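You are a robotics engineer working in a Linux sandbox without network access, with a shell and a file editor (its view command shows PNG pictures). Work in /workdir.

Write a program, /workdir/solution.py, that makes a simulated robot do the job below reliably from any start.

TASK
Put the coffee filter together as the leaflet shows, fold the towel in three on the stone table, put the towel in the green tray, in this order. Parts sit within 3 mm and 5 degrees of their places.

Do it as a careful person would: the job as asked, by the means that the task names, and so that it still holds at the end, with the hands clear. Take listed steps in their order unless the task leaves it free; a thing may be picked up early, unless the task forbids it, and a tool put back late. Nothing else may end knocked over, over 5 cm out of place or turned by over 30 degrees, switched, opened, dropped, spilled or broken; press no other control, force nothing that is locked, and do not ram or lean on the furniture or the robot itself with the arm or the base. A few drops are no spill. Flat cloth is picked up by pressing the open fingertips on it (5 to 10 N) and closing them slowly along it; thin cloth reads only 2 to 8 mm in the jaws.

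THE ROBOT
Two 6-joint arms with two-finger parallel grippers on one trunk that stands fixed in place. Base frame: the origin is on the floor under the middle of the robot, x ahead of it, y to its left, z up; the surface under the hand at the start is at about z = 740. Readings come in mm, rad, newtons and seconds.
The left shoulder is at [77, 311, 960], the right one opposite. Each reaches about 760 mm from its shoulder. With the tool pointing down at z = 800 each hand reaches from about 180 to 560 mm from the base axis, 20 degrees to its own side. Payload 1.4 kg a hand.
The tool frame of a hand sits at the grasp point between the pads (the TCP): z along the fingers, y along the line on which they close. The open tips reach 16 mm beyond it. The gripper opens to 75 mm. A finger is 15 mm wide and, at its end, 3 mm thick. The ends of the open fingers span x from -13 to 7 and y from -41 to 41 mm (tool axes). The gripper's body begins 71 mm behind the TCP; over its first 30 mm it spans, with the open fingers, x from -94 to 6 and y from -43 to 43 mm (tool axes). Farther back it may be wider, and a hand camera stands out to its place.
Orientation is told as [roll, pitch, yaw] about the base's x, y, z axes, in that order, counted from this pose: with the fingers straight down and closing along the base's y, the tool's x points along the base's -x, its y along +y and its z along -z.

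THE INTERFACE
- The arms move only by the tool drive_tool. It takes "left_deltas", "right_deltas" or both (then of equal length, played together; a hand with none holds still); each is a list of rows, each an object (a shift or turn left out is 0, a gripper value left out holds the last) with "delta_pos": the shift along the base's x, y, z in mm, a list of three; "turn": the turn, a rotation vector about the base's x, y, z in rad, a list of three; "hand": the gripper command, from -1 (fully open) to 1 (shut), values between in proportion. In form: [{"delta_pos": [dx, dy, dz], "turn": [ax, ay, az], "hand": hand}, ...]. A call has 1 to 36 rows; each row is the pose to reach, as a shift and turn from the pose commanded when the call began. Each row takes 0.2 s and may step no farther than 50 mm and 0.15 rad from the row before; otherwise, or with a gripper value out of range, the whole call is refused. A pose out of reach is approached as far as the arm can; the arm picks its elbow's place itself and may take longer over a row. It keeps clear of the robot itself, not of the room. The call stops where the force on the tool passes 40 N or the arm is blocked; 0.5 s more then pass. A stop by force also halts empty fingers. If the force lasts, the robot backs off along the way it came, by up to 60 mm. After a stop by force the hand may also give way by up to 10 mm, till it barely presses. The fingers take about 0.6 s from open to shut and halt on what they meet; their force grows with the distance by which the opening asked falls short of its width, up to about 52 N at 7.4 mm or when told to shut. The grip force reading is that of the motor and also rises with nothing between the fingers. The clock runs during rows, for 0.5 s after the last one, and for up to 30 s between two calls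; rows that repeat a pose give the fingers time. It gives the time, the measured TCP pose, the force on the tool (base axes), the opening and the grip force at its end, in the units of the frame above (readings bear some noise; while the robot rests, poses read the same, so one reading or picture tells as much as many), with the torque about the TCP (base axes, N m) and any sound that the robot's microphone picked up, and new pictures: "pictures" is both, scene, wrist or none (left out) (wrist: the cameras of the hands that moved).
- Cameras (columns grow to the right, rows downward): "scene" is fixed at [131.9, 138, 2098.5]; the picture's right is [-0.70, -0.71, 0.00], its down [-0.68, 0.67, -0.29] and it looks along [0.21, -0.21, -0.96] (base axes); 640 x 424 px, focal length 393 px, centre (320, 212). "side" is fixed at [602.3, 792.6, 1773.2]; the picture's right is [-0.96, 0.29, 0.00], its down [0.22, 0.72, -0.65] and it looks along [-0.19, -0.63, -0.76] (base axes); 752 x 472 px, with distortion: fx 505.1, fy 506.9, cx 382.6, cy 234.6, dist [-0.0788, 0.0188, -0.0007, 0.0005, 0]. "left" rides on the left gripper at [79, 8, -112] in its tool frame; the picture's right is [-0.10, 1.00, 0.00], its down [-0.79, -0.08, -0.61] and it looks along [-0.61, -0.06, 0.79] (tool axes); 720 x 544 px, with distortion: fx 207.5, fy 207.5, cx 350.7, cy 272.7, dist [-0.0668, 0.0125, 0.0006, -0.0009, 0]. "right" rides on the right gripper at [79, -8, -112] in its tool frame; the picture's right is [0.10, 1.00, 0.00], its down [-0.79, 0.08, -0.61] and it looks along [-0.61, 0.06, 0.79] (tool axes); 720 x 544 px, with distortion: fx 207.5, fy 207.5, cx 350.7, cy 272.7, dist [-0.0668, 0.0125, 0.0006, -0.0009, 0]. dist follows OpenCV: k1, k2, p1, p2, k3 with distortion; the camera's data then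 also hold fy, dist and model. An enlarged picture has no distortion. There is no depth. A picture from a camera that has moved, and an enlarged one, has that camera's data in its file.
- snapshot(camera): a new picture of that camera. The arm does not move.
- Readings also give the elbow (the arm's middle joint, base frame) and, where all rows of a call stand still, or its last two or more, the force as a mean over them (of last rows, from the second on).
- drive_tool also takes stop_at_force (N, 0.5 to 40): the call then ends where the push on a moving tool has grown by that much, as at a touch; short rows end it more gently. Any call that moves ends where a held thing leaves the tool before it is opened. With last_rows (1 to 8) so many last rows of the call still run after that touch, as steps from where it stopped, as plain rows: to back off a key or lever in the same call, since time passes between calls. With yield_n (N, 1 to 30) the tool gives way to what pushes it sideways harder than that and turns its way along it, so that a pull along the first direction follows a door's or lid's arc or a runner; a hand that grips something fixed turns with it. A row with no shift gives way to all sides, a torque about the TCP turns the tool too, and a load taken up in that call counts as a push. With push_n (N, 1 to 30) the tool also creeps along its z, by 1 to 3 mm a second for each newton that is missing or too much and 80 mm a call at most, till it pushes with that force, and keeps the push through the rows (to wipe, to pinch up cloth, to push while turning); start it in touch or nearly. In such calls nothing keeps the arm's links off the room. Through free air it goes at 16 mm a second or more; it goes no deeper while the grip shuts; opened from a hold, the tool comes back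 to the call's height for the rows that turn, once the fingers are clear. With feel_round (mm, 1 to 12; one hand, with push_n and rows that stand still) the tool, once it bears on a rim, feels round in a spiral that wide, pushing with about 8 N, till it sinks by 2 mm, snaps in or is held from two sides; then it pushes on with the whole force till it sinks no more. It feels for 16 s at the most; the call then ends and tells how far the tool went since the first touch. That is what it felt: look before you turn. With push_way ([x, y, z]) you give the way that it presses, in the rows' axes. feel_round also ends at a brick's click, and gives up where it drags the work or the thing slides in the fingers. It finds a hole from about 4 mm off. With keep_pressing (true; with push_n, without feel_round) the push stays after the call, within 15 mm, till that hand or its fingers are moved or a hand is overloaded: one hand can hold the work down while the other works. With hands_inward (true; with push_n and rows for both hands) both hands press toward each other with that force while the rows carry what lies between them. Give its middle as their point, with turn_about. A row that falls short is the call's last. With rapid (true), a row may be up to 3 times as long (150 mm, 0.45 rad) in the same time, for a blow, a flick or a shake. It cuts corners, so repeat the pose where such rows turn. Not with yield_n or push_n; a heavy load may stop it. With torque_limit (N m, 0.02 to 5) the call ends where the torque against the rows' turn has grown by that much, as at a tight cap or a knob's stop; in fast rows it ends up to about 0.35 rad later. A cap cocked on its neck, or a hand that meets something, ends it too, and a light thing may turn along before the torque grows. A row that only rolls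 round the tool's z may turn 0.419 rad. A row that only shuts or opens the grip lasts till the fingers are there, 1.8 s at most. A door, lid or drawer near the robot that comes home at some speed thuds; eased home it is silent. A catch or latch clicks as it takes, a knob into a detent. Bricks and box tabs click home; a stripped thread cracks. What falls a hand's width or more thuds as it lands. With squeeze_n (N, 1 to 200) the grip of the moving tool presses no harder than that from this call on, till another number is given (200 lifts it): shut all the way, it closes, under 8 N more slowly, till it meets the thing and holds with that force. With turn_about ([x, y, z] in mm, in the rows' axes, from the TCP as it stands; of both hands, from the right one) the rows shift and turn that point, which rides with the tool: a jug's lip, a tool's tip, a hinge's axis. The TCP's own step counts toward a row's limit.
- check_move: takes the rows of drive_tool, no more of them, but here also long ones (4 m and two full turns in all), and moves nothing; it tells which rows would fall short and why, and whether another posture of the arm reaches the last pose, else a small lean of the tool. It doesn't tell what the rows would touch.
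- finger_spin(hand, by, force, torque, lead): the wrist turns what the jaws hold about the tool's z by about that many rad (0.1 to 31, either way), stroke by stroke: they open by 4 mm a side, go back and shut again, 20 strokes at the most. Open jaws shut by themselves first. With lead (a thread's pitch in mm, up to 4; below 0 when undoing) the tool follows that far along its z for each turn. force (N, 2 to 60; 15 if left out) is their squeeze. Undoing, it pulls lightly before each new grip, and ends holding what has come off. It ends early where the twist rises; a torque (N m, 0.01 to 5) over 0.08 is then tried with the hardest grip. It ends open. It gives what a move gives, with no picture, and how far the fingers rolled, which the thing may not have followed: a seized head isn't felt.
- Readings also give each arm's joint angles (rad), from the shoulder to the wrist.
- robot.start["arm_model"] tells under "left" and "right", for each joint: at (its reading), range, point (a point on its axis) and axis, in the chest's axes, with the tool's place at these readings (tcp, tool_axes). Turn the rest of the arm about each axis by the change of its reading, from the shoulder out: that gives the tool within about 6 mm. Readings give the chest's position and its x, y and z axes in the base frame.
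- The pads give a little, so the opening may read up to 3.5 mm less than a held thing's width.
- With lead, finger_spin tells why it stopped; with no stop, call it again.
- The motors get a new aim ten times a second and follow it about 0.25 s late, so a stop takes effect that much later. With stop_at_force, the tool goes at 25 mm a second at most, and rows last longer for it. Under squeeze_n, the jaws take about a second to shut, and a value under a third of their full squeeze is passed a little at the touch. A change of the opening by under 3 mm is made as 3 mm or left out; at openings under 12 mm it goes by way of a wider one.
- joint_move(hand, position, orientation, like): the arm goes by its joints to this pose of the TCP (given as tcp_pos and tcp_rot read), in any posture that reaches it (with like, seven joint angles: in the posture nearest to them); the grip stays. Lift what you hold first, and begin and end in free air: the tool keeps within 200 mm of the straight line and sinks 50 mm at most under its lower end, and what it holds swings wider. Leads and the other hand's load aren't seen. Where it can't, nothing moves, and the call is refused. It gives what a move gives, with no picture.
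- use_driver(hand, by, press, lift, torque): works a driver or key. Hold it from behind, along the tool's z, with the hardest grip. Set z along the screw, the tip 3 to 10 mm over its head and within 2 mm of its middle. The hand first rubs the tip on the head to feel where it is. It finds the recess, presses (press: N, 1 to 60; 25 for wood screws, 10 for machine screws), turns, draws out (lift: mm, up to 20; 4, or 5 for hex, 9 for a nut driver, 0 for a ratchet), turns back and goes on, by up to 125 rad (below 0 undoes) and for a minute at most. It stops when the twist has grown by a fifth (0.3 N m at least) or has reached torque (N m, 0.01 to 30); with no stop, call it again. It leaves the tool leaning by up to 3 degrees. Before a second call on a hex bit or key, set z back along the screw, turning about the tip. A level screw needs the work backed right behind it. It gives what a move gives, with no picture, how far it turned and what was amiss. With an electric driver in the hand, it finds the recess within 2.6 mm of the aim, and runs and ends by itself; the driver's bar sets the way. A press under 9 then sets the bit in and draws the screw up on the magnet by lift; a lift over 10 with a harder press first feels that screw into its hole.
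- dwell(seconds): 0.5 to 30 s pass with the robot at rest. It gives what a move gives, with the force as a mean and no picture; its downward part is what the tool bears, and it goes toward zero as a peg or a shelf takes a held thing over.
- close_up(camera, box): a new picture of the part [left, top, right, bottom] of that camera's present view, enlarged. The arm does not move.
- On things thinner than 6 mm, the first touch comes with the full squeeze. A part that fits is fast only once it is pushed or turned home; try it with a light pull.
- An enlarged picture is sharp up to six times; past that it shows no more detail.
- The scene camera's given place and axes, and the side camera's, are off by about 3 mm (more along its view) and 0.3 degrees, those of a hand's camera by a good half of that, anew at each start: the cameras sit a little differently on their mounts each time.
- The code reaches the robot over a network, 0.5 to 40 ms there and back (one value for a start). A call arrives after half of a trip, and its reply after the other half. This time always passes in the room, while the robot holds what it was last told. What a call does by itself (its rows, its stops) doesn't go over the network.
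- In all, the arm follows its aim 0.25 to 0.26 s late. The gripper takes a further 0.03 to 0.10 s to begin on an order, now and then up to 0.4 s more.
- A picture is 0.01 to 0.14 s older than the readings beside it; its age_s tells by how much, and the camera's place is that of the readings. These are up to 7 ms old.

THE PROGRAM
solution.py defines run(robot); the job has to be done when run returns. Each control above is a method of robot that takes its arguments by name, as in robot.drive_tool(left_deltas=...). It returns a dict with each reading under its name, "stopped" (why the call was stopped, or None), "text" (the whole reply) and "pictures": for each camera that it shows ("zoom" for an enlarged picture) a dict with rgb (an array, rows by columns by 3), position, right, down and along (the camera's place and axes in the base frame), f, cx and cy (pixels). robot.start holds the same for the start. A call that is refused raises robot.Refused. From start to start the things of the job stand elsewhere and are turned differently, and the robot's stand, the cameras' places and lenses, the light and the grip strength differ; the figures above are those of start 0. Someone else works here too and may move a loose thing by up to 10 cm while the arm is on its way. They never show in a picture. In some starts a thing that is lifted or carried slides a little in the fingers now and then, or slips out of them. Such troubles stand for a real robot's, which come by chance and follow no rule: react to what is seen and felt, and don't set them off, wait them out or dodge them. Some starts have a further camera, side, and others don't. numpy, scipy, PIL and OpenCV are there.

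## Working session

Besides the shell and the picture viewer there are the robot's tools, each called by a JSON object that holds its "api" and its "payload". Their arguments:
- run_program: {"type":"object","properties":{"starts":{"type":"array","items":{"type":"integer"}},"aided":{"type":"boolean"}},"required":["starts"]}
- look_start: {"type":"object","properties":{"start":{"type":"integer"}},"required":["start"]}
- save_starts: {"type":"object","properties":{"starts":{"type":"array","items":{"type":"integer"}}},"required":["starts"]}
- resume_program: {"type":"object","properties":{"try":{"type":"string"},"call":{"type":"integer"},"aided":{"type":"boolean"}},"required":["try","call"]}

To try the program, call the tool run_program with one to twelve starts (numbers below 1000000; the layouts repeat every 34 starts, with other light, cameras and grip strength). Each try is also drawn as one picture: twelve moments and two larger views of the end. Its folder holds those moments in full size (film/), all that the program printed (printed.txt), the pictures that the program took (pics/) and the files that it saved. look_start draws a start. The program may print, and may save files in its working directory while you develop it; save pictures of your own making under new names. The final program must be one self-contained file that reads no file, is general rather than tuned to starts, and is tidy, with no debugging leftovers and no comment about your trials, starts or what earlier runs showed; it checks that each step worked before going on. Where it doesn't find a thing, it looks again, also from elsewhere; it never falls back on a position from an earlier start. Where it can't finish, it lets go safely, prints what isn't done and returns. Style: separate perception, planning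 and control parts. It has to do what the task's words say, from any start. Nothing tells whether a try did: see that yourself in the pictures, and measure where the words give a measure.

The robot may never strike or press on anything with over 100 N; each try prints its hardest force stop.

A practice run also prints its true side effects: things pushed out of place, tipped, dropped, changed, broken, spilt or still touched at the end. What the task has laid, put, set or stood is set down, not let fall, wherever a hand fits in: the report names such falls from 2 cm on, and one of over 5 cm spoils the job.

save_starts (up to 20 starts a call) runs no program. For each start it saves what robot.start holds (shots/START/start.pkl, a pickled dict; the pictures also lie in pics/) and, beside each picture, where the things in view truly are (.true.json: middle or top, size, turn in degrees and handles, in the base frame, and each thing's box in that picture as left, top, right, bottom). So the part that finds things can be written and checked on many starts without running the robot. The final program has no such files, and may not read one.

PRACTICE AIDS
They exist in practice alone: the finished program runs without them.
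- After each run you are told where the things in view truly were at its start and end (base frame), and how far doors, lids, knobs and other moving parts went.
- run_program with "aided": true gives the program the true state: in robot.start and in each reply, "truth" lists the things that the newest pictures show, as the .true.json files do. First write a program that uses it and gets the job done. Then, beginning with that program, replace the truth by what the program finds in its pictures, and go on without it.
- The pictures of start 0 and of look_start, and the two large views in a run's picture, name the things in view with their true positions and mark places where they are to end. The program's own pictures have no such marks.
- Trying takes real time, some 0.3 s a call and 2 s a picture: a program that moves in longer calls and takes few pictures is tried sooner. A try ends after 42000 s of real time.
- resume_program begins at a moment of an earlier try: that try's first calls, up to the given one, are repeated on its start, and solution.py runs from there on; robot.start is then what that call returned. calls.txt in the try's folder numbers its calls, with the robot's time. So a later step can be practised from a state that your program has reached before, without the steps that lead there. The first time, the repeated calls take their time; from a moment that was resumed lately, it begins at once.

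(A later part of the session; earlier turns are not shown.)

```bash
cd /workdir; wc -l src/*.py; cat src/m_towel_job.py
```

```text
    23 src/a_head.py
   282 src/b_geometry.py
   162 src/d_room.py
   115 src/dd_parts.py
   252 src/e_towel.py
   138 src/f_plan.py
   137 src/fa_plan_filter.py
   282 src/fb_plan_towel.py
    61 src/fc_plan_tray.py
   286 src/g_control.py
   120 src/h_job.py
   121 src/k_cloth.py
   380 src/l_filter_job.py
   267 src/m_towel_job.py
    22 src/n_run.py
  2648 total


# ======================================================================== the job: the towel

class TowelJob:
    """Open the towel, fold it in three and lay it in the tray.

    The towel is opened by going from hold to hold. Hung from one hand, its lowest point is a corner;
    laid from two corners, it shows the others; laid from the corners of a short edge, it lies flat.
    """

    def __init__(self, bench):
        self.bench, self.rig = bench, bench.rig
        self.hands = ClothHands(bench)
        self.planner = TowelPlanner(bench.room, self.rig)
        self.span, self.ages = NARROW, dict.fromkeys(SIDES, 0)
        self.by_hem, self.folded, self.refusals = False, False, 0
        self.errand, self.tray_steps, self.inset = None, 0, 0.0

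    def run(self):
        troubles = 0
        for _ in range(120):
            self.hands.open_empty()
            held = self.hands.holding()
            try:
                if (self.from_table, self.from_one_hand, self.from_both_hands)[len(held)]():
                    return
            except Failure:
                self.put_down()
                troubles += 1
                if troubles > 12:
                    raise
        self.put_down()
        raise Failure("the towel does not come to lie right")

    # ---- looking

    def off_limits(self, xy):
        room = self.bench.room
        return (room.table.distance(xy) > 40) | (room.board.distance(xy) < 4)

    def look(self, camera, middle, half):
        """The cloth round a place, in an enlarged picture."""
        view = self.rig.close_up(camera, at(middle + half * heading(np.arange(16) * np.pi / 8), TABLE_Z))
        arms = [arm for side, arm in self.rig.arms.items() if side != camera]
        return Cloth(view, middle, half, self.bench.table_colours[camera], self.off_limits,
                     lambda xy: behind_arms(arms, view.position, xy))

    def overviews(self):
        """Pictures of the table: from the scene camera with the hands parked, then from each hand."""
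        self.bench.park()
        view = self.rig.picture("scene")
        if self.bench.find_again(view) and not self.errand:
            self.planner = TowelPlanner(self.bench.room, self.rig)
        self.planner.room = self.bench.room
        yield "scene", view
        for side in SIDES:
            self.go(self.planner.lookouts(side, self.planner.lane.point(-THIRD, 0)), 45.0, best_tilt=0.35)
            yield side, self.rig.picture(side)
            self.bench.park([side])

    def survey(self):
        """The whole towel, wherever it lies."""
        for camera, view in self.overviews():
            place = find_towel(view, self.bench.table.middle, self.bench.table_colours[camera], self.off_limits)
            cloth = place and self.look(camera, place[0], max(place[1], 110) + 65)
            if cloth and cloth.tips:
                if camera == "scene" and not cloth.is_whole():
                    side = min(SIDES, key=lambda side: norm(self.hands.tip(side)[:2] - cloth.middle))
                    self.go(self.planner.asides(side), best_tilt=0.35)
                    cloth = self.look(camera, cloth.middle, 260.0)
                    self.bench.park()
                return cloth
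        raise Failure("the towel is not to be seen")

    def accepts(self, flaw):
        """Whether a flaw of so many mm will do. Each refusal makes the next verdict a little milder."""
        good = flaw < 14 + 6 * self.refusals
        self.refusals += not good
        return good

    # ---- handling

    def go(self, choices, step=40.0, **options):
        """Follow the first of these ways that is clear."""
        self.hands.carry(self.planner.first_fit(choices, step), step, **options)

    def take(self, pinches):
        """Pinch, trying a hand that misses once more; lets go of all if one stays empty."""
        held = self.hands.pinch(pinches)
        missed = {side: pinch.deeper() for side, pinch in pinches.items() if side not in held}
        if missed:
            self.hands.let_go(missed)
            held += self.hands.pinch(missed)
        for side, pinch in pinches.items():
            self.ages[side] = 0
            if side not in held:
                self.planner.missed.append(pinch.edge.point)
        if len(held) < len(pinches):
            self.hands.let_go(pinches)
        self.span, self.by_hem = NARROW, False
        return len(held) == len(pinches)

    def both_hold(self):
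        return len(self.hands.holding()) == 2

    def put_down(self):
        """Lower what the hands still hold to the table and let go."""
        sides = self.hands.holding()
        if sides:
            middle = np.mean([self.hands.tip(side)[:2] for side in sides], axis=0)
            ways = ({side: [self.hands.stance(side) * [1, 1, 0, 1, 1]
                            + stance(share * (self.planner.lane.point(-130, 0) - middle), TABLE_Z + height, 0)]
                     for side in sides} for height in (25, 70, 140) for share in (1.0, 0.6, 0.3, 0.0))
            way = next((way for way in ways if self.planner.fits(way, 40.0)), None)
            if way:
                self.hands.carry(way)
            self.hands.let_go(sides)

    def lift(self):
        """Lift the towel with both hands till it hangs; tells whether both still hold it."""
        stances = {side: self.hands.stance(side) for side in SIDES}
        self.go(self.planner.gathers(stances, TABLE_Z + hang_depth(self.span) + 25, max(self.span - 20, NARROW)))
        return self.both_hold()

    def stretch(self, step, most):
        """Draw the hanging towel taut; tells whether both hands still hold it."""
        planner, hands = self.planner, self.hands
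        along, aside = planner.lane.local(hands.tip("left") / 2 + hands.tip("right") / 2)
        for span in np.arange(self.span, most, step):
            way = planner.abreast([(along, aside, TABLE_Z + hang_depth(self.span) + 25, span)])
            if not self.both_hold() or not planner.fits(way):
                break
            hands.carry(way)
            if hands.tension() > 3.2:
                break
        self.span = max(hands.span() - 5, NARROW)
        return self.both_hold()

    def lay(self):
        spans = np.arange(self.span - 18 * (self.span > SHORT_SPAN), NARROW - 1, -50)[:3]
        self.go(itertools.chain(*map(self.planner.lays, spans)))
        self.ages = {side: 0 if self.span > TOWEL_LENGTH + 10 else age + 1 for side, age in self.ages.items()}
        return self.both_hold()

    def turn_back(self):
        """Turn the end that hangs from the hands back on to the towel and let go."""
        lane, hands = self.planner.lane, self.hands
        end = -THIRD - Pinch.INSET - 12
        hands.carry({side: [stance(lane.point(along, lane.local(hands.tip(side))[1]), TABLE_Z + height, lane.angle)
                            for along, height in ((end - 65, 85), (end - 35, 42), (end, 12))] for side in SIDES}, 30.0)
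        hands.smooth_out()

    def fold(self):
        """Lay the towel away from the robot and, if its near edge lies well, fold it; tells whether it has."""
        planner, hands = self.planner, self.hands
        self.go(planner.forward_lays(self.span), best_tilt=0.5)
        hem = self.both_hold() and planner.hem(self.look("scene", planner.lane.point(-130, 0), 240.0), -1)
        if hem and self.accepts(hem.flaw):
            hands.carry(planner.zigzag(hem, self.span), (40.0, 25.0, 25.0, 25.0, 20.0), best_tilt=0.5)
            self.folded, self.tray_steps, self.inset = self.both_hold(), 0, 24.0
            hands.smooth_out()
        return self.folded

    # ---- the next step, by how the towel is held

    def from_table(self):
        """Go on with the towel as it lies; tells whether the job is done."""
        cloth, planner = self.survey(), self.planner
        in_tray = planner.room.tray.distance(cloth.points).max() < 4
        self.folded = self.folded and cloth.fold_flaw() < 34 and (in_tray or self.tray_steps < 7)
        if self.folded and not in_tray:
            return self.into_tray(planner.packet(cloth))
        if self.errand and not lies_at(planner.room.tray, self.errand.home, 15):
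            return self.slide_tray(self.errand.home)
        if self.folded:
            return True
        if self.errand:
            self.errand, self.planner = None, TowelPlanner(self.bench.room, self.rig)
        hem = planner.hem(cloth, 1)
        pinches = planner.side_pinches(hem.corners, hem.frame.angle) if hem else {}
        if len(pinches) == 2:
            if self.take(pinches):
                self.span, self.by_hem = max(self.hands.span() - 4, NARROW), self.accepts(hem.flaw)
        elif self.take(pinches or dict([planner.first_pinch(cloth)])) and pinches:
            self.go([planner.hem_pull(*pinches.popitem())], 20.0)
            self.hands.let_go(self.hands.holding())
        return False

    def from_one_hand(self):
        """Let the towel hang, lay its lower end out and take that with the other hand."""
        planner, hands = self.planner, self.hands
        side, = hands.holding()
        other = OTHER[side]
        self.bench.park([other])
        first, last = planner.tail_line(side)
        hands.carry({side: [hands.raised(side, TABLE_Z + 160)] + planner.through(side, [(first, CORNER_HANG_Z)])[side]})
        if not hands.holding([side]):
            return
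        self.rig.stand({other: [0.0]})
        view = self.rig.close_up(other, around(hands.tip(side) - [0, 0, 300], 190))
        length = float(np.clip(hang_length(view, hands.tip(side), self.bench.table_colours[other]) - 20, 200, 430))
        keep = length > 340
        hands.carry(planner.through(side, [(first, TABLE_Z + length + 25),
                                           (first + 0.3 * (last - first), TABLE_Z + length - 35),
                                           (last, TABLE_Z + max(length - 235, 30))] + [(last, TABLE_Z + 30)] * (not keep)))
        if not keep:
            hands.let_go([side])
            self.bench.park([side])
        spot = first + 0.25 * (last - first)
        self.go(planner.lookouts(other, spot), 45.0, openings={other: FULL_OPENING}, best_tilt=0.35)
        cloth = self.look(other, spot, 180.0)
        pinch = cloth.tips and planner.pinch_at(other, cloth.tip(unit(first - last)), hands.stance(side) if keep else None)
        if pinch:
            self.take({other: pinch})
            self.span = length - 60 if keep else NARROW
        elif keep:
            self.bench.park([other])
            hands.carry(planner.through(side, [(last, TABLE_Z + 30)]))
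            hands.let_go([side])

    def from_both_hands(self):
        """Fold the towel if it hangs by a whole hem. Otherwise lay it out, for a better hold."""
        by_hem, self.by_hem = self.by_hem, False
        if not self.lift() or not (self.stretch(14.0, TOWEL_WIDTH) if by_hem else self.stretch(24.0, 460.0)):
            return
        if by_hem and (self.fold() or not self.both_hold() or not self.lift()):
            return
        if self.lay():
            cloth = self.look("scene", self.planner.lane.point(-90, 0), 260.0)
            if self.span < SHORT_SPAN and self.planner.hem(cloth, 1):
                self.turn_back()
            else:
                self.change_hold(cloth)

    def change_hold(self, cloth):
        """Let go with one hand and take a corner that lies free with it."""
        planner, hands = self.planner, self.hands
        self.go(planner.leans({side: hands.stance(side) for side in SIDES}))
        side, pinch = (planner.next_pinch(cloth, {side: hands.stance(side) for side in SIDES}, self.ages)
                       or (max(SIDES, key=self.ages.get), None))
        hands.let_go([side])
        corner = pinch and self.look(side, pinch.edge.point, 170.0).corner_near(pinch.edge.point)
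        pinch = corner and planner.pinch_at(side, corner, hands.stance(OTHER[side]))
        if pinch:
            self.take({side: pinch})

    def slide_tray(self, goal):
        self.hands.slide(self.errand.way(self.planner, goal))
        self.bench.slabs["tray"] = np.r_[goal.middle, goal.angle]

    def into_tray(self, packet):
        """Bring the tray up behind the folded towel or, once it is there, draw the towel in."""
        tray, hands = self.planner.room.tray, self.hands
        self.errand, self.tray_steps = self.errand or TrayErrand(tray, packet), self.tray_steps + 1
        dock = self.errand.dock(packet, self.planner.room.board)
        if not lies_at(tray, dock, 22) and tray.distance(packet.middle) > 0:
            return self.slide_tray(dock)
        pinches, ways = self.planner.draw_in(packet, self.inset)
        if len(pinches) < 2:
            self.folded = False
        elif self.take(pinches):
            if hands.hold_layers() or self.inset > 50:
                hands.carry(ways, 20.0)
            else:
                self.inset += 15
            hands.smooth_out(TRAY_FLOOR_Z + 2)
```

```bash
cd /workdir; cat src/e_towel.py
```

```text
# ======================================================================== perception: the towel

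STRIPE_INSET, FIRST_LINES = 21.5, (52.0, 57.5)


def towel_pattern(a, b, first):
    """The towel's redness a mm in from a long edge and b mm in from a short one, given the first cross line."""
    lines = np.maximum(soft((4 - abs(wrap(a - 20, 40))) / 4), soft((4 - abs(wrap(b - first, 40))) / 4) * (b > 30))
    stripe = soft((7.5 - abs(b - STRIPE_INSET)) / 4)
    return np.maximum(0.52 * lines, stripe) * soft(a / 4) * soft(b / 4)


def redness(view, points, table=None):
    """How red the picture is at a map of points 1.5 mm apart, with broad red faces such as wood left out."""
    colours = Colours(view, table, 1.0)
    red = sample((colours.red + 0.4 * colours.blue) * soft((colours.relative[..., 0] - 0.25) / 0.15),
                 view.pixels(points))
    wood = cv2.dilate(cv2.morphologyEx((red > 0.14).astype(np.uint8), cv2.MORPH_OPEN, disc(15)), disc(4))
    return np.where(wood, 0, red).astype(np.float32)


def towel_mask(red, hidden=False):
    """The patch of a redness map that the towel's lines cover; hidden parts may join its pieces."""
    lines = cv2.morphologyEx((red > 0.3).astype(np.uint8), cv2.MORPH_OPEN, np.ones((2, 2), np.uint8))
    closed = cv2.morphologyEx(np.pad(lines, 25), cv2.MORPH_CLOSE, disc(19))[25:-25, 25:-25] > 0
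    pieces = [blob & closed for blob in blobs(closed | hidden)] + [closed & False]
    return ndimage.binary_fill_holes(max(pieces, key=lambda piece: red[piece].sum()))


def find_towel(view, middle, table, ignore):
    """The middle and the radius of the towel in a picture that may blur its lines, or None."""
    points = Grid(middle, 520, 1.5).points()
    points = points[towel_mask(1.8 * redness(view, at(points, TABLE_Z + 2), table) * ~ignore(points))]
    if len(points) < 1500:
        return None
    middle, radius = cv2.minEnclosingCircle(points.astype(np.float32))
    return np.array(middle), radius


def hang_length(view, tip, table):
    """How far the towel hangs below the fingertips, in a picture from the side."""
    aside, drop = np.meshgrid(np.arange(-120, 121, 1.5), np.arange(0, 500, 1.5))
    points = at(tip[:2] + aside[..., None] * left_of(unit((tip - view.position)[:2])), tip[2] - drop)
    return float(drop[towel_mask(redness(view, points, table))].max(initial=0))


def steps_from(mask, cell):
    """For each cell of a mask, the length in cells of the way to it from one of them."""
    steps, reached = np.zeros(mask.shape), np.zeros(mask.shape, np.uint8)
    reached[cell] = 1
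    kernels = [cv2.getStructuringElement(shape, (3, 3)) for shape in (cv2.MORPH_CROSS, cv2.MORPH_RECT)]
    for count in itertools.count(1):
        grown = cv2.dilate(reached, kernels[count % 2]) & mask
        if np.array_equal(grown, reached):
            return steps
        steps[grown > reached], reached = count, grown


class Edge:
    """A place on the towel's outline, with the way out of the cloth there.

    breadth tells how blunt the outline is. At the end of a stripe, corner tells how well the pattern fits
    that of a flat corner, and body is the way from the short edge into the cloth.
    """

    def __init__(self, point, outward, breadth=55.0, corner=None, body=None, layers=1):
        self.point, self.outward, self.breadth, self.layers = np.array(point, float), unit(outward), breadth, layers
        self.striped, self.corner, self.body = corner is not None, corner or 0.0, body

    @property
    def flat(self):
        return self.corner > 0.66


class Stripe:
    """A visible piece of a dark stripe: its middle line, its ends on the outline, and how many ends are hidden."""

    def __init__(self, line, ends, hidden):
        self.line, self.ends, self.hidden, self.middle = line, ends, hidden, line.mean(axis=0)
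        self.direction = np.linalg.svd(line - self.middle, full_matrices=False)[2][0]
        along = np.sort((line - self.middle) @ self.direction)
        self.span, self.length, self.gap = along[[0, -1]], float(np.ptp(along)), float(np.diff(along).max())
        self.bend = float(np.percentile(abs((line - self.middle) @ left_of(self.direction)), 90))

    def is_whole(self):
        """Whether it runs straight across the towel, as far as it can be seen."""
        return (self.ends and len(self.ends) + self.hidden == 2 and self.bend < 16
                and 215 - 75 * self.hidden < self.length < TOWEL_WIDTH + 20)


def joined(stripes):
    """The stripes that two pieces make up, as where an arm hides the middle."""
    for a, b in itertools.combinations(stripes, 2):
        apart = unit(a.middle - b.middle)
        ends = [end for stripe, way in ((a, apart), (b, -apart)) for end in stripe.ends if end.outward @ way > 0.95]
        if len(ends) == 2:
            yield Stripe(np.r_[a.line, b.line], ends, 0)


class Hem:
    """A short edge that lies straight: a frame in its middle that points out of the cloth, and its visible corners.

    flaw is how much of its length is missing, as where a corner is turned over.
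    """

    def __init__(self, stripe, cloth):
        outward = left_of(stripe.direction) * np.sign(left_of(stripe.direction) @ (stripe.middle - cloth.middle))
        frame = Rect(stripe.middle + STRIPE_INSET * outward, angle_of(outward), 0, 0)
        along, across = frame.local(cloth.points).T
        self.overhang, self.corners, sides, self.flaw = float(along.max()), {}, [], 0.0
        for end in stripe.ends:
            sign = np.sign(end.outward @ frame.across)
            sides.append(sign * np.max(sign * across[abs(along + 72) < 30], initial=0))
            self.flaw += max(sign * (sides[-1] - frame.local(end.point)[1]) - 4, 0) + 10 * (not end.flat)
            self.corners[SIDES[int(sign < 0)]] = Edge(end.point, sign * frame.across, 55.0, end.corner, -outward)
        if len(sides) == 1:
            sides.append(sides[0] - np.sign(sides[0]) * TOWEL_WIDTH)
        self.flaw += max(TOWEL_WIDTH - 12 - np.ptp(sides), 0)
        self.frame = Rect(frame.point(0, np.mean(sides)), frame.angle, 0, np.ptp(sides))


class Cloth:
    """The towel as a picture shows it, mapped onto the table.

    ignore and hidden tell for points on the table where the towel cannot lie, and where it cannot be seen.
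    """

    def __init__(self, view, middle, half, table, ignore, hidden):
        self.grid = Grid(middle, half, 1.5)
        points = self.grid.points()
        self.red = redness(view, at(points, TABLE_Z + 2), table) * ~ignore(points)
        self.hidden = hidden(points) | ~view.sees(at(points, TABLE_Z), 3)
        self.mask = towel_mask(self.red, self.hidden)
        self.points, self.area = points[self.mask], self.mask.sum() * self.grid.step ** 2
        self.stripes, self.corners, self.tips, self.hems = [], [], [], []
        if self.area > 3000:
            self.middle = self.points.mean(axis=0)
            self.stripes = [self.stripe_along(line) for line in self.dark_lines()]
            self.corners = [end for stripe in self.stripes for end in stripe.ends if end.flat or end.breadth < 60]
            self.stripes = list(joined(self.stripes)) + self.stripes
            self.hems = [Hem(stripe, self) for stripe in self.stripes if stripe.is_whole()]
            self.tips = self.outline_tips()

    def is_whole(self):
        """Whether all of the outline is in view."""
        unseen = np.pad(self.hidden[1:-1, 1:-1], 1, constant_values=True)
        return not (cv2.dilate(self.mask.astype(np.uint8), disc(6)) & unseen).any()

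    def fold_flaw(self):
        """By how many mm the outline and the upper stripe miss those of the towel folded in three."""
        box, flaws = self.box(), [np.inf]
        for stripe in self.stripes:
            ends = abs(box.local(stripe.middle + np.outer(stripe.span, stripe.direction)))
            misses = np.linalg.norm(ends - [box.length / 2 - 6, box.width / 2 - STRIPE_INSET], axis=1)
            flaws.append(max(misses.max() - 6, (stripe.gap - 20) / 3, (box.length - stripe.length) / 2 - 12))
        return max(abs(box.length - TOWEL_WIDTH) - 6, abs(box.width - THIRD) - 2,
                   box.width - self.area / box.length - 10, min(flaws))

    def box(self):
        """The smallest rectangle round the towel."""
        middle, size, angle = cv2.minAreaRect(self.points.astype(np.float32))
        return Rect(middle, np.radians(angle) + np.pi / 2 * (size[1] > size[0]), max(size), min(size))

    def values(self, image, xy):
        xy = np.asarray(xy, float)
        return sample(image.astype(np.float32), self.grid.cells(xy.reshape(-1, xy.shape[-2], 2))).reshape(xy.shape[:-1])

    def dark_lines(self):
        """The middle line of each visible piece of the dark stripes."""
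        dark = cv2.morphologyEx((self.mask & (self.red > 0.76)).astype(np.uint8), cv2.MORPH_OPEN, disc(1))
        for piece in blobs(dark):
            window = ndimage.find_objects(piece.astype(int))[0]
            mask, xy = piece[window].astype(np.uint8), self.grid.points()[window]
            if mask.sum() * self.grid.step ** 2 < 220:
                break
            steps = steps_from(mask, tuple(np.argwhere(mask)[0]))
            steps = steps_from(mask, np.unravel_index(steps.argmax(), steps.shape)) // 4
            line = np.array([xy[(steps == k) & (mask > 0)].mean(axis=0) for k in range(int(steps.max()) + 1)])
            if len(line) >= 6:
                yield line[2:-2]
            else:
                middle = xy[mask > 0].mean(axis=0)
                yield middle + np.outer([-1, 1], np.linalg.svd(xy[mask > 0] - middle, full_matrices=False)[2][0])

    def stripe_along(self, line):
        points, ends, hidden = [line], [], 0
        for path in (line, line[::-1]):
            outward = unit(path[0] - path[min(8, len(path) - 1)])
            ray = path[0] + np.outer(np.arange(120), outward)
            dark, rim = np.argmax(self.values(self.red, ray) < 0.55), np.argmin(self.values(self.mask, ray) > 0.5)
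            points.append(ray[[dark]])
            if rim - dark < (75 if len(line) > 25 else 25):
                end = self.corner_at(ray[dark if rim - dark < 8 else rim - 2], outward)
                if self.values(self.hidden, ray[:rim + 15]).any() and end.corner < 0.8:
                    hidden += 1
                else:
                    ends.append(end)
        return Stripe(np.concatenate(points), ends, hidden)

    def near(self, point):
        """The cloth round a point, and how broad it is there."""
        points = self.points[np.linalg.norm(self.points - point, axis=1) < 45]
        return points, len(points) * self.grid.step ** 2 / 45

    def pattern_fit(self, point, outward, size):
        """How well a square of this size fits a corner's pattern, with the stripe ending at the point.

        Also gives the side of the stripe on which the cloth then lies.
        """
        a, b = (v.ravel() for v in np.meshgrid(np.arange(3.0, size, 2.5), np.r_[3:11:2.5, 33:size:2.5]))
        patterns = np.array([unit(red - red.mean()) for red in (towel_pattern(a, b, first) for first in FIRST_LINES)])
        poses = list(itertools.product((1, -1), np.arange(-0.2, 0.21, 3.5 / size), (-4, -2, 0, 2, 4), (-2, 0, 2)))
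        hand, turn, inward, aside = np.array(poses, float).T[..., None]
        out = heading(angle_of(outward) + turn)
        xy = point - out * (a + inward)[..., None] + left_of(out) * (hand * (b - STRIPE_INSET + aside))[..., None]
        red = np.minimum(self.values(self.red, xy), 0.6)
        red -= red.mean(axis=1, keepdims=True)
        scores = (red @ patterns.T).max(axis=1) / (np.linalg.norm(red, axis=1) + 0.2)
        return float(scores.max()), left_of(outward) * hand[scores.argmax(), 0]

    def corner_at(self, point, outward):
        return Edge(point, outward, max(self.near(point)[1], 40), *self.pattern_fit(point, outward, 68))

    def uncovered(self, corner):
        """How far the pattern runs on from a corner unbroken by another layer, from 0 to 1."""
        return self.pattern_fit(corner.point, corner.outward, 130)[0]

    def corner_near(self, point):
        """The corner that was seen at this point before, or None."""
        corners = [end for stripe in self.stripes for end in stripe.ends
                   if norm(end.point - point) < (70 if end in self.corners else 35)]
        return max(corners, key=lambda edge: edge.corner - norm(edge.point - point) / 200, default=None)

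    def tip(self, direction):
        """The place that stands out farthest this way: a flat corner if one lies there."""
        point = self.points[np.argmax(self.points @ direction)]
        corners = [edge for edge in self.corners if edge.flat and norm(edge.point - point) < 42]
        if corners:
            return max(corners, key=lambda edge: edge.corner)
        points, breadth = self.near(point)
        return Edge(point, point - points.mean(axis=0), breadth)

    def outline_tips(self):
        """The places that stand out farthest, all round, as far as they are in plain view."""
        tips = []
        for tip in map(self.tip, heading(np.arange(16) * np.pi / 8)):
            in_view = tip.flat or not self.values(self.hidden, tip.point + 15 * heading(np.arange(8) * np.pi / 4)).any()
            if in_view and all(norm(tip.point - other.point) > 35 for other in tips):
                tips.append(tip)
        return tips
```

```bash
cd /workdir; cat src/fb_plan_towel.py src/fc_plan_tray.py
```

```text
# ======================================================================== planning: the towel

THIRD = TOWEL_LENGTH / 3
CORNER_HANG_Z, HEM_HANG_Z = TABLE_Z + 470, TABLE_Z + TOWEL_LENGTH + 5
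NEAR, NARROW, SHORT_SPAN = -2 * THIRD, 195.0, TOWEL_WIDTH + 25
OTHER = {"left": "right", "right": "left"}


def hang_depth(span):
    """How far the towel hangs from two corners held this far apart."""
    return TOWEL_LENGTH if span < SHORT_SPAN else TOWEL_LENGTH * TOWEL_WIDTH / (span + 45)


class Pinch:
    """A pinch at the towel's outline.

    The inner finger lands on the cloth and stays there; the outer one lands beside the cloth, a little
    lower, and sweeps the edge up against it. A narrow tip is taken between both fingers.
    """

    GAP, BITE, INSET = 8.0, 28.0, 16.0

    def __init__(self, edge, yaw):
        self.edge, self.yaw = edge, yaw
        jaws = left_of(heading(yaw))
        if abs(edge.outward @ jaws) < 0.6:
            self.width, self.roll, self.sweep, self.xy = 62.0, 0.0, np.zeros(2), edge.point - 28 * edge.outward
        else:
            outer, thick = np.sign(edge.outward @ jaws), edge.layers > 1
            bite = self.BITE if edge.flat else 42.0 if thick else 40.0
            self.width, self.roll = self.GAP + bite, -outer * (0.22 if thick else 0.06)
            self.sweep = -outer * jaws * self.width / 2 * (edge.flat or thick)
            self.xy = edge.point - outer * jaws * (bite - self.GAP) / 2
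            if edge.flat:
                self.xy = self.xy - edge.body * (STRIPE_INSET - self.INSET)

    def shifted(self, way):
        other = copy.copy(self)
        other.xy = self.xy + way
        return other

    def deeper(self):
        """The pinch for another try, farther into the cloth."""
        return self.shifted(-(6 if self.edge.flat else 12) * self.edge.outward)

    def at(self, z):
        return stance(self.xy, z, self.yaw, self.roll)

    def way(self):
        return [self.at(z) for z in (TRAVEL_Z, TABLE_Z + 45, TABLE_Z + 8)]


class TowelPlanner:
    """Chooses where to take the towel, and its ways over the lane between the tray and the board."""

    def __init__(self, room, rig):
        self.room, self.rig, self.arms = room, rig, rig.arms
        self.missed = []
        self.lane = self.find_lane()

    def fits(self, ways, step=np.inf, gap=-np.inf):
        route = Route(self.room, self.arms, ways, step)
        return route.lack <= 0 and route.arm_gap > gap and (
            step == np.inf or route.arm_gap > 100 or self.rig.is_clear(route.paths()))

    def abreast(self, places, lane=None):
        """Ways of both hands side by side through places (along, aside, z, span)."""
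        lane = lane or self.lane
        return {side: [stance(lane.point(along, aside + arm.sign * span / 2), z, lane.angle)
                       for along, aside, z, span in places] for side, arm in self.arms.items()}

    def through(self, side, places):
        """A way of one hand through places (xy, z), facing away from its shoulder."""
        return {side: [stance(xy, z, self.arms[side].kinematics.bearing(xy)) for xy, z in places]}

    def first_fit(self, choices, step=np.inf):
        ways = next((ways for ways in choices if self.fits(ways, step)), None)
        if ways is None:
            raise Failure("the hands have no room to lay the towel")
        return ways

    def find_lane(self):
        """The roomiest strip for the towel; its middle is where the far edge is to lie."""
        table, lanes = self.room.table, []
        along = np.arange(-2 * THIRD - 20, 21, 20.0)
        for far, aside, turn in itertools.product(range(45, 130, 20), range(-150, 151, 10), (0, -0.08, 0.08)):
            lane = Rect(table.point(far, aside), table.angle + turn, 0, 0)
            points = lane.point(along, 0 * along)
            lane.width = 2 * min(self.room.tray.distance(points).min(), self.room.board.distance(points).min())
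            if lane.width > TOWEL_WIDTH + 20:
                drawback = 0.25 * abs(lane.middle[1]) + 200 * abs(turn) + 0.3 * abs(far - 85)
                lanes.append((min(lane.width, 400) - drawback - max(lane.middle[0] - 575, 0), lane))
        span = NARROW
        places = (45, 0, HEM_HANG_Z, span), (10, 0, TABLE_Z, span + 40), (-2 * THIRD, 0, TABLE_Z, span)
        for _, lane in sorted(lanes, key=by_worth, reverse=True)[:150]:
            if self.fits(self.abreast(places, lane)):
                return lane
        raise Failure("there is no free place on the table that both hands reach")

    def pinches(self, side, edge, exact=False):
        """The pinches that this hand can make at an edge, the best first."""
        arm, found = self.arms[side], []
        bearing = arm.kinematics.bearing(edge.point)
        slants = {0: 0.0} if exact or edge.flat else {0: 0.0, 0.5: 0.5, -0.5: 0.5}
        if edge.flat and not exact:
            slants[0.5 * np.sign(edge.outward @ left_of(edge.body))] = 0.4
        if edge.breadth < 36 and not edge.flat:
            slants = {np.pi / 2: 0.0, np.pi / 2 + 0.4: 0.3, np.pi / 2 - 0.4: 0.3, 0: 0.6}
        for slant, flip in itertools.product(slants, (0, np.pi)):
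            pinch = Pinch(edge, bearing + wrap(angle_of(edge.outward) - np.pi / 2 + slant + flip - bearing))
            fingers = pinch.xy + np.outer([-1, 1], left_of(heading(pinch.yaw))) * (pinch.width / 2 + 5)
            astride = np.ptp(np.sign(self.room.tray.distance(fingers))) > 0
            if abs(pinch.yaw - bearing) < 2.0 and self.room.finger_space(fingers).min() > 5 and not astride:
                route = Route(self.room, self.arms, {side: [pinch.at(TABLE_Z)]}, np.inf)
                if route.lack <= 0:
                    tilt = route.tilts[side][-1]
                    skid = 22 * max(tilt - 0.15, 0) * heading(pinch.yaw)
                    found.append((tilt + slants[slant] + 0.2 * abs(pinch.yaw - bearing), pinch.shifted(-skid)))
        return [pinch for _, pinch in sorted(found, key=by_worth)]

    def pinch_at(self, side, edge, other=None):
        """The best pinch at an edge, or None. With the other hand's stance, one from which both can lift."""
        for pinch in self.pinches(side, edge):
            if self.fits({side: pinch.way()}, 60.0, 30.0) and (other is None or any(
                    map(self.fits, self.gathers({side: pinch.at(TABLE_Z), OTHER[side]: other}, HEM_HANG_Z, 215)))):
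                return pinch
        return None

    def first_pinch(self, cloth):
        """The hand and the pinch most likely to take the towel by one corner alone."""
        def worth(choice):
            side, edge = choice
            striped = any(norm(corner.point - edge.point) < 40 for corner in cloth.corners)
            far = norm(edge.point - self.arms[side].kinematics.base)
            return (edge.flat + 0.4 * striped - edge.breadth / 40 + norm(edge.point - cloth.middle) / 150
                    - max(far - 520, 0) / 200 + 0.2 * (side == "left")
                    - sum(norm(edge.point - point) < 30 for point in self.missed))

        for side, edge in sorted(itertools.product(SIDES, cloth.tips), key=worth, reverse=True):
            pinch = self.pinch_at(side, edge)
            if pinch:
                return side, pinch
        raise Failure("no hand can take the towel where it lies")

    def hem(self, cloth, sense):
        """A short edge that shows whole and points away from the robot (sense 1) or toward it (-1), or None."""
        return next((hem for hem in cloth.hems
                     if sense * hem.frame.along @ self.lane.along > 0.8 and hem.overhang < 40), None)

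    def side_pinches(self, edges, yaw):
        """The pinches that can be made together at the towel's left and right edges, with both hands facing one way."""
        pinches = {side: pinch for side, edge in edges.items() for pinch in self.pinches(side, edge, True)
                   if abs(wrap(pinch.yaw - yaw)) < 0.1}
        ways = {side: pinch.way() + [pinch.shifted(pinch.sweep).at(TABLE_Z)] for side, pinch in pinches.items()}
        return pinches if ways and self.fits(ways, 60.0) else {}

    def hem_pull(self, side, pinch):
        """The way on which one hand draws a hem by its corner to its place in the lane."""
        goal = self.lane.point(-20, self.arms[side].sign * (TOWEL_WIDTH / 2 - Pinch.BITE))
        return {side: [stance(goal, TABLE_Z + 14, self.lane.angle)]}

    def gathers(self, stances, z, span):
        """Ways from these stances up and round till the hands stand abreast; they differ in when the hands turn."""
        left, right = (stances[side] for side in SIDES)
        middle, apart = (left + right)[:2] / 2, (left - right)[:2]
        turn = wrap(self.lane.angle + np.pi / 2 - angle_of(apart))
        level = max(left[2], right[2], TABLE_Z + 170)
        shares = (0.0, 0.2, 0.4, 0.6, 0.8, 1.0)
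        for aside, *timing in itertools.product((0, -40, 40), *[(1.0, 0.3, 3.0)] * 2):
            ways = {}
            for (side, start), power in zip(stances.items(), timing):
                spread = self.arms[side].sign * unit(apart) * np.clip(NARROW - norm(apart), 0, 30) / 2
                ways[side] = [np.r_[start[:2] + spread, max(start[2], TABLE_Z + 70), start[3:]]]
                for u in shares:
                    width = max(norm(apart) + u * u * (span - norm(apart)), min(norm(apart) + 30 + 150 * u, NARROW))
                    half = heading(angle_of(apart) + u * turn) * width / 2
                    xy = middle + u * (self.lane.point(-90, aside) - middle) + self.arms[side].sign * half
                    yaw = start[3] + u ** power * (self.lane.angle - start[3])
                    ways[side].append(stance(xy, level + u * (z - level), yaw, (1 - u) * start[4]))
            yield ways

    def lays(self, span):
        """Ways that lay the towel toward the robot from two holds this far apart."""
        depth = hang_depth(span)
        nears = NEAR + np.arange(-25 * (span < SHORT_SPAN), 61, 28)
        for near, low, aside, far in itertools.product(nears, (40, 100),
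                                                       (0, -30, 30, -60, -90, -120), (130, 90, 45, 0)):
            yield self.abreast([(far, aside, TABLE_Z + depth + 20, span),
                                (near, aside, TABLE_Z + max(depth - 270, low), span)])

    def forward_lays(self, span):
        """Ways that lay the towel away from the robot, hanging by a short edge."""
        for length, near in itertools.product((360, 330, 300), range(-300, -149, 20)):
            yield self.abreast([(near, 0, HEM_HANG_Z + 15, span), (near + length, 0, TABLE_Z + 110, span)])

    @staticmethod
    def zigzag(hem, span):
        """The ways that fold the towel back to its near hem and forward again, a third each time."""
        frame = Rect(hem.frame.middle, hem.frame.angle + np.pi, 0, 0)
        places = (THIRD + 10, 228), (-5, 105), (35, 85), (80, 42), (THIRD - Pinch.INSET, 12)
        return {side: [stance(frame.point(along, sign * span / 2), TABLE_Z + height, wrap(frame.angle))
                       for along, height in places] for side, sign in zip(SIDES, (1, -1))}

    def leans(self, stances):
        """Ways in which the hands keep their holds but lean and turn outward, to leave room between them."""
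        for leans in itertools.product((0.45, 0.25, 0.0), (-0.45, -0.25, 0.0)):
            yield {side: [np.r_[stances[side][:3], self.lane.angle + lean, -lean]] for side, lean in zip(SIDES, leans)}

    def lookouts(self, side, xy):
        """Places from which a free hand sees the table round a point."""
        arm = self.arms[side]
        for aside, back in ((40, 0), (80, 20), (120, 50), (160, 90), (200, 130)):
            spot = xy + arm.sign * aside * self.lane.across - back * heading(arm.kinematics.bearing(xy))
            yield self.through(side, [(spot, TRAVEL_Z)])

    def asides(self, side):
        """Places over the robot's stand where a hand is swung outward, farther out of the scene camera's view."""
        arm = self.arms[side]
        return (self.through(side, [(arm.kinematics.base + 135 * heading(arm.sign * swing), TABLE_Z + 280)])
                for swing in (1.4, 1.1, 0.8, 0.25))

    def tail_line(self, side):
        """Where one hand can let the towel hang, and where to it then draws it, away from the other hand."""
        arm, lines = self.arms[side], []
        for along, aside, angle in itertools.product(range(-160, 41, 40), range(-150, 61, 30), np.arange(1.4, 3, 0.25)):
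            first = self.lane.point(along, arm.sign * aside)
            last = first + 285 * heading(self.lane.angle + arm.sign * angle)
            points = np.linspace(first, last, 7)
            space = min(self.room.floor_space(points[:5]).min() + 20, self.room.post_space(points).min() - 50,
                        -self.room.table.distance(last) - 10)
            reach = max(norm(first - self.arms[OTHER[side]].kinematics.base), norm(first - arm.kinematics.base) - 90)
            lines.append((2 * min(space, 100) - max(reach - 470, 0) - 20 * abs(angle - 2.1), first, last))
        for _, first, last in sorted(lines, key=by_worth, reverse=True)[:80]:
            if self.fits(self.through(side, [(first, CORNER_HANG_Z), (last, TABLE_Z + 250), (last, TABLE_Z + 30)])):
                return first, last
        raise Failure("there is no room to draw the towel out")

    def next_pinch(self, cloth, stances, ages):
        """With the towel laid out from both hands: the hand that is to take a new corner and its pinch, or None.

        Best is a corner of the upper layer that shares a short edge with the one in the other hand.
        A hold that has come to nothing several times may be on several layers, and is given up.
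        """
        def worth(choice):
            side, edge = choice
            way = stances[OTHER[side]][:2] - edge.point
            partners = unit(way) @ edge.outward < -0.85 and abs(norm(way) - TOWEL_WIDTH + 50) < 70
            return partners + edge.corner + 2 * uncovered[edge] + 0.1 * ages[side] + norm(way) / 800

        uncovered = {edge: cloth.uncovered(edge) for edge in cloth.corners
                     if min(norm(edge.point - hold[:2]) for hold in stances.values()) > 100}
        sides = [side for side in SIDES if ages[OTHER[side]] < max(3, ages[side] + 1)]
        for side, edge in sorted(itertools.product(sides, uncovered), key=worth, reverse=True):
            pinch = self.pinch_at(side, edge, stances[OTHER[side]])
            if pinch:
                return side, pinch
        return None

    def packet(self, cloth):
        """The rectangle of the folded towel, with its length pointing left and its width toward the robot."""
        box = cloth.box()
        return Rect(box.middle, self.lane.angle + np.pi / 2 + wrap(box.angle - self.lane.angle - np.pi / 2, np.pi),
                    box.length, box.width)

    def draw_in(self, packet, inset):
        """The pinches at the far corners of the folded towel, and the ways that draw it over the rim into the tray.

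        The bottom layer hangs on the fold that is held, and nothing leaves the ground by more than the rim needs.
        """
        tray = self.room.tray
        tray = Rect(tray.middle, packet.angle + wrap(tray.angle - packet.angle, np.pi), *TRAY_SIZE)
        edges = {side: Edge(packet.point(arm.sign * packet.length / 2, inset - packet.width / 2), arm.sign * packet.along,
                            layers=3) for side, arm in self.arms.items()}
        pinches, ways = self.side_pinches(edges, packet.angle - np.pi / 2), {}
        for side, pinch in pinches.items():
            first = pinch.xy + pinch.sweep
            last = tray.point(packet.local(first)[0], packet.local(edges[side].point)[1] - 13)
            ways[side] = [stance(first + share * (last - first), TABLE_Z + height, pinch.yaw, (1 - share) * pinch.roll)
                          for share, height in ((0.04, 40), (0.25, 54), (0.75, 48), (1.0, 16))]
        return pinches, ways


# ======================================================================== planning: the tray

class TrayErrand:
    """The tray's trip round the far right corner of the folded towel to just beyond it, and home again.

    Only there do both hands reach it. The right hand slides it by its left rim, which comes to face the towel.
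    """

    GAP = 28.0

    def __init__(self, tray, packet):
        self.home = Rect(tray.middle, packet.angle - np.pi / 2 + wrap(tray.angle - packet.angle + np.pi / 2, np.pi),
                         *TRAY_SIZE)
        self.pivot = packet.point(-packet.length / 2, -packet.width / 2)

    def dock(self, packet, board):
        """The tray's place beyond the towel, shifted to the right as far as the board asks."""
        for aside in range(0, 81, 10):
            dock = Rect(packet.point(-aside, -packet.width / 2 - self.GAP - TRAY_SIZE[1] / 2), packet.angle, *TRAY_SIZE)
            if board.distance(dock.outline()).min() > 18:
                break
        return dock

    def courses(self, tray, goal):
        """Series of places that lead the tray to a goal; they differ in how far back it is kept while it turns.

        A place is told by the tray's angle and by where the towel's corner lies in the tray's frame.
        """
        mean, beside = self.home.angle + np.pi / 4, TRAY_SIZE[1] / 2 + self.GAP
        start = Rect(tray.middle, mean + wrap(tray.angle - mean, np.pi), *TRAY_SIZE)
        first, last = ((place.angle, *place.local(self.pivot)) for place in (start, goal))
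        across, sense = max(first, last), 1 if last > first else -1
        turns = [[(mean, along, beside)] for along in (0, 30, -30, 60, -60, 90)]
        turns += [[(mean, half, beside), (across[0], full, across[2])][::sense] for half, full in ((30, 0), (90, 90))]
        for stops in turns if abs(goal.angle - start.angle) > 0.6 else [[]]:
            legs = [np.linspace(a, b, 5)[1:] for a, b in zip([first] + stops, stops + [last])]
            yield [Rect(Rect(self.pivot, angle, 0, 0).point(-along, -aside), angle, *TRAY_SIZE)
                   for angle, along, aside in np.concatenate([[first]] + legs)]

    def way(self, planner, goal):
        """The stances of the hand that slides the tray to a goal with the least tilt."""
        room, choices = planner.room, []
        for course in self.courses(room.tray, goal):
            rims = np.array([place.outline() for place in course])
            space = np.min([25 - room.table.distance(rims), room.board.distance(rims), room.post_space(rims) - 10])
            for grip in (0, -40, -80, 40, -120) if space > 5 else ():
                way = [stance(place.point(grip, TRAY_SIZE[1] / 2 - 1.5), TRAY_FLOOR_Z + 6, place.angle) for place in course]
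                route = Route(room, planner.arms, {"right": way}, np.inf)
                if route.lack <= 0:
                    choices.append((abs(route.tilts["right"]).max() + abs(grip) / 300 - min(space, 45) / 100, way))
        for _, way in sorted(choices, key=by_worth):
            if planner.fits({"right": [at_height(way[0], TRAVEL_Z)] + way}, 60.0):
                return way
        raise Failure("the hand has no room to slide the tray")


def lies_at(place, goal, tolerance):
    """Whether a rectangle stands within so many mm of another all round."""
    return goal.distance(place.corners()).max() < tolerance
```

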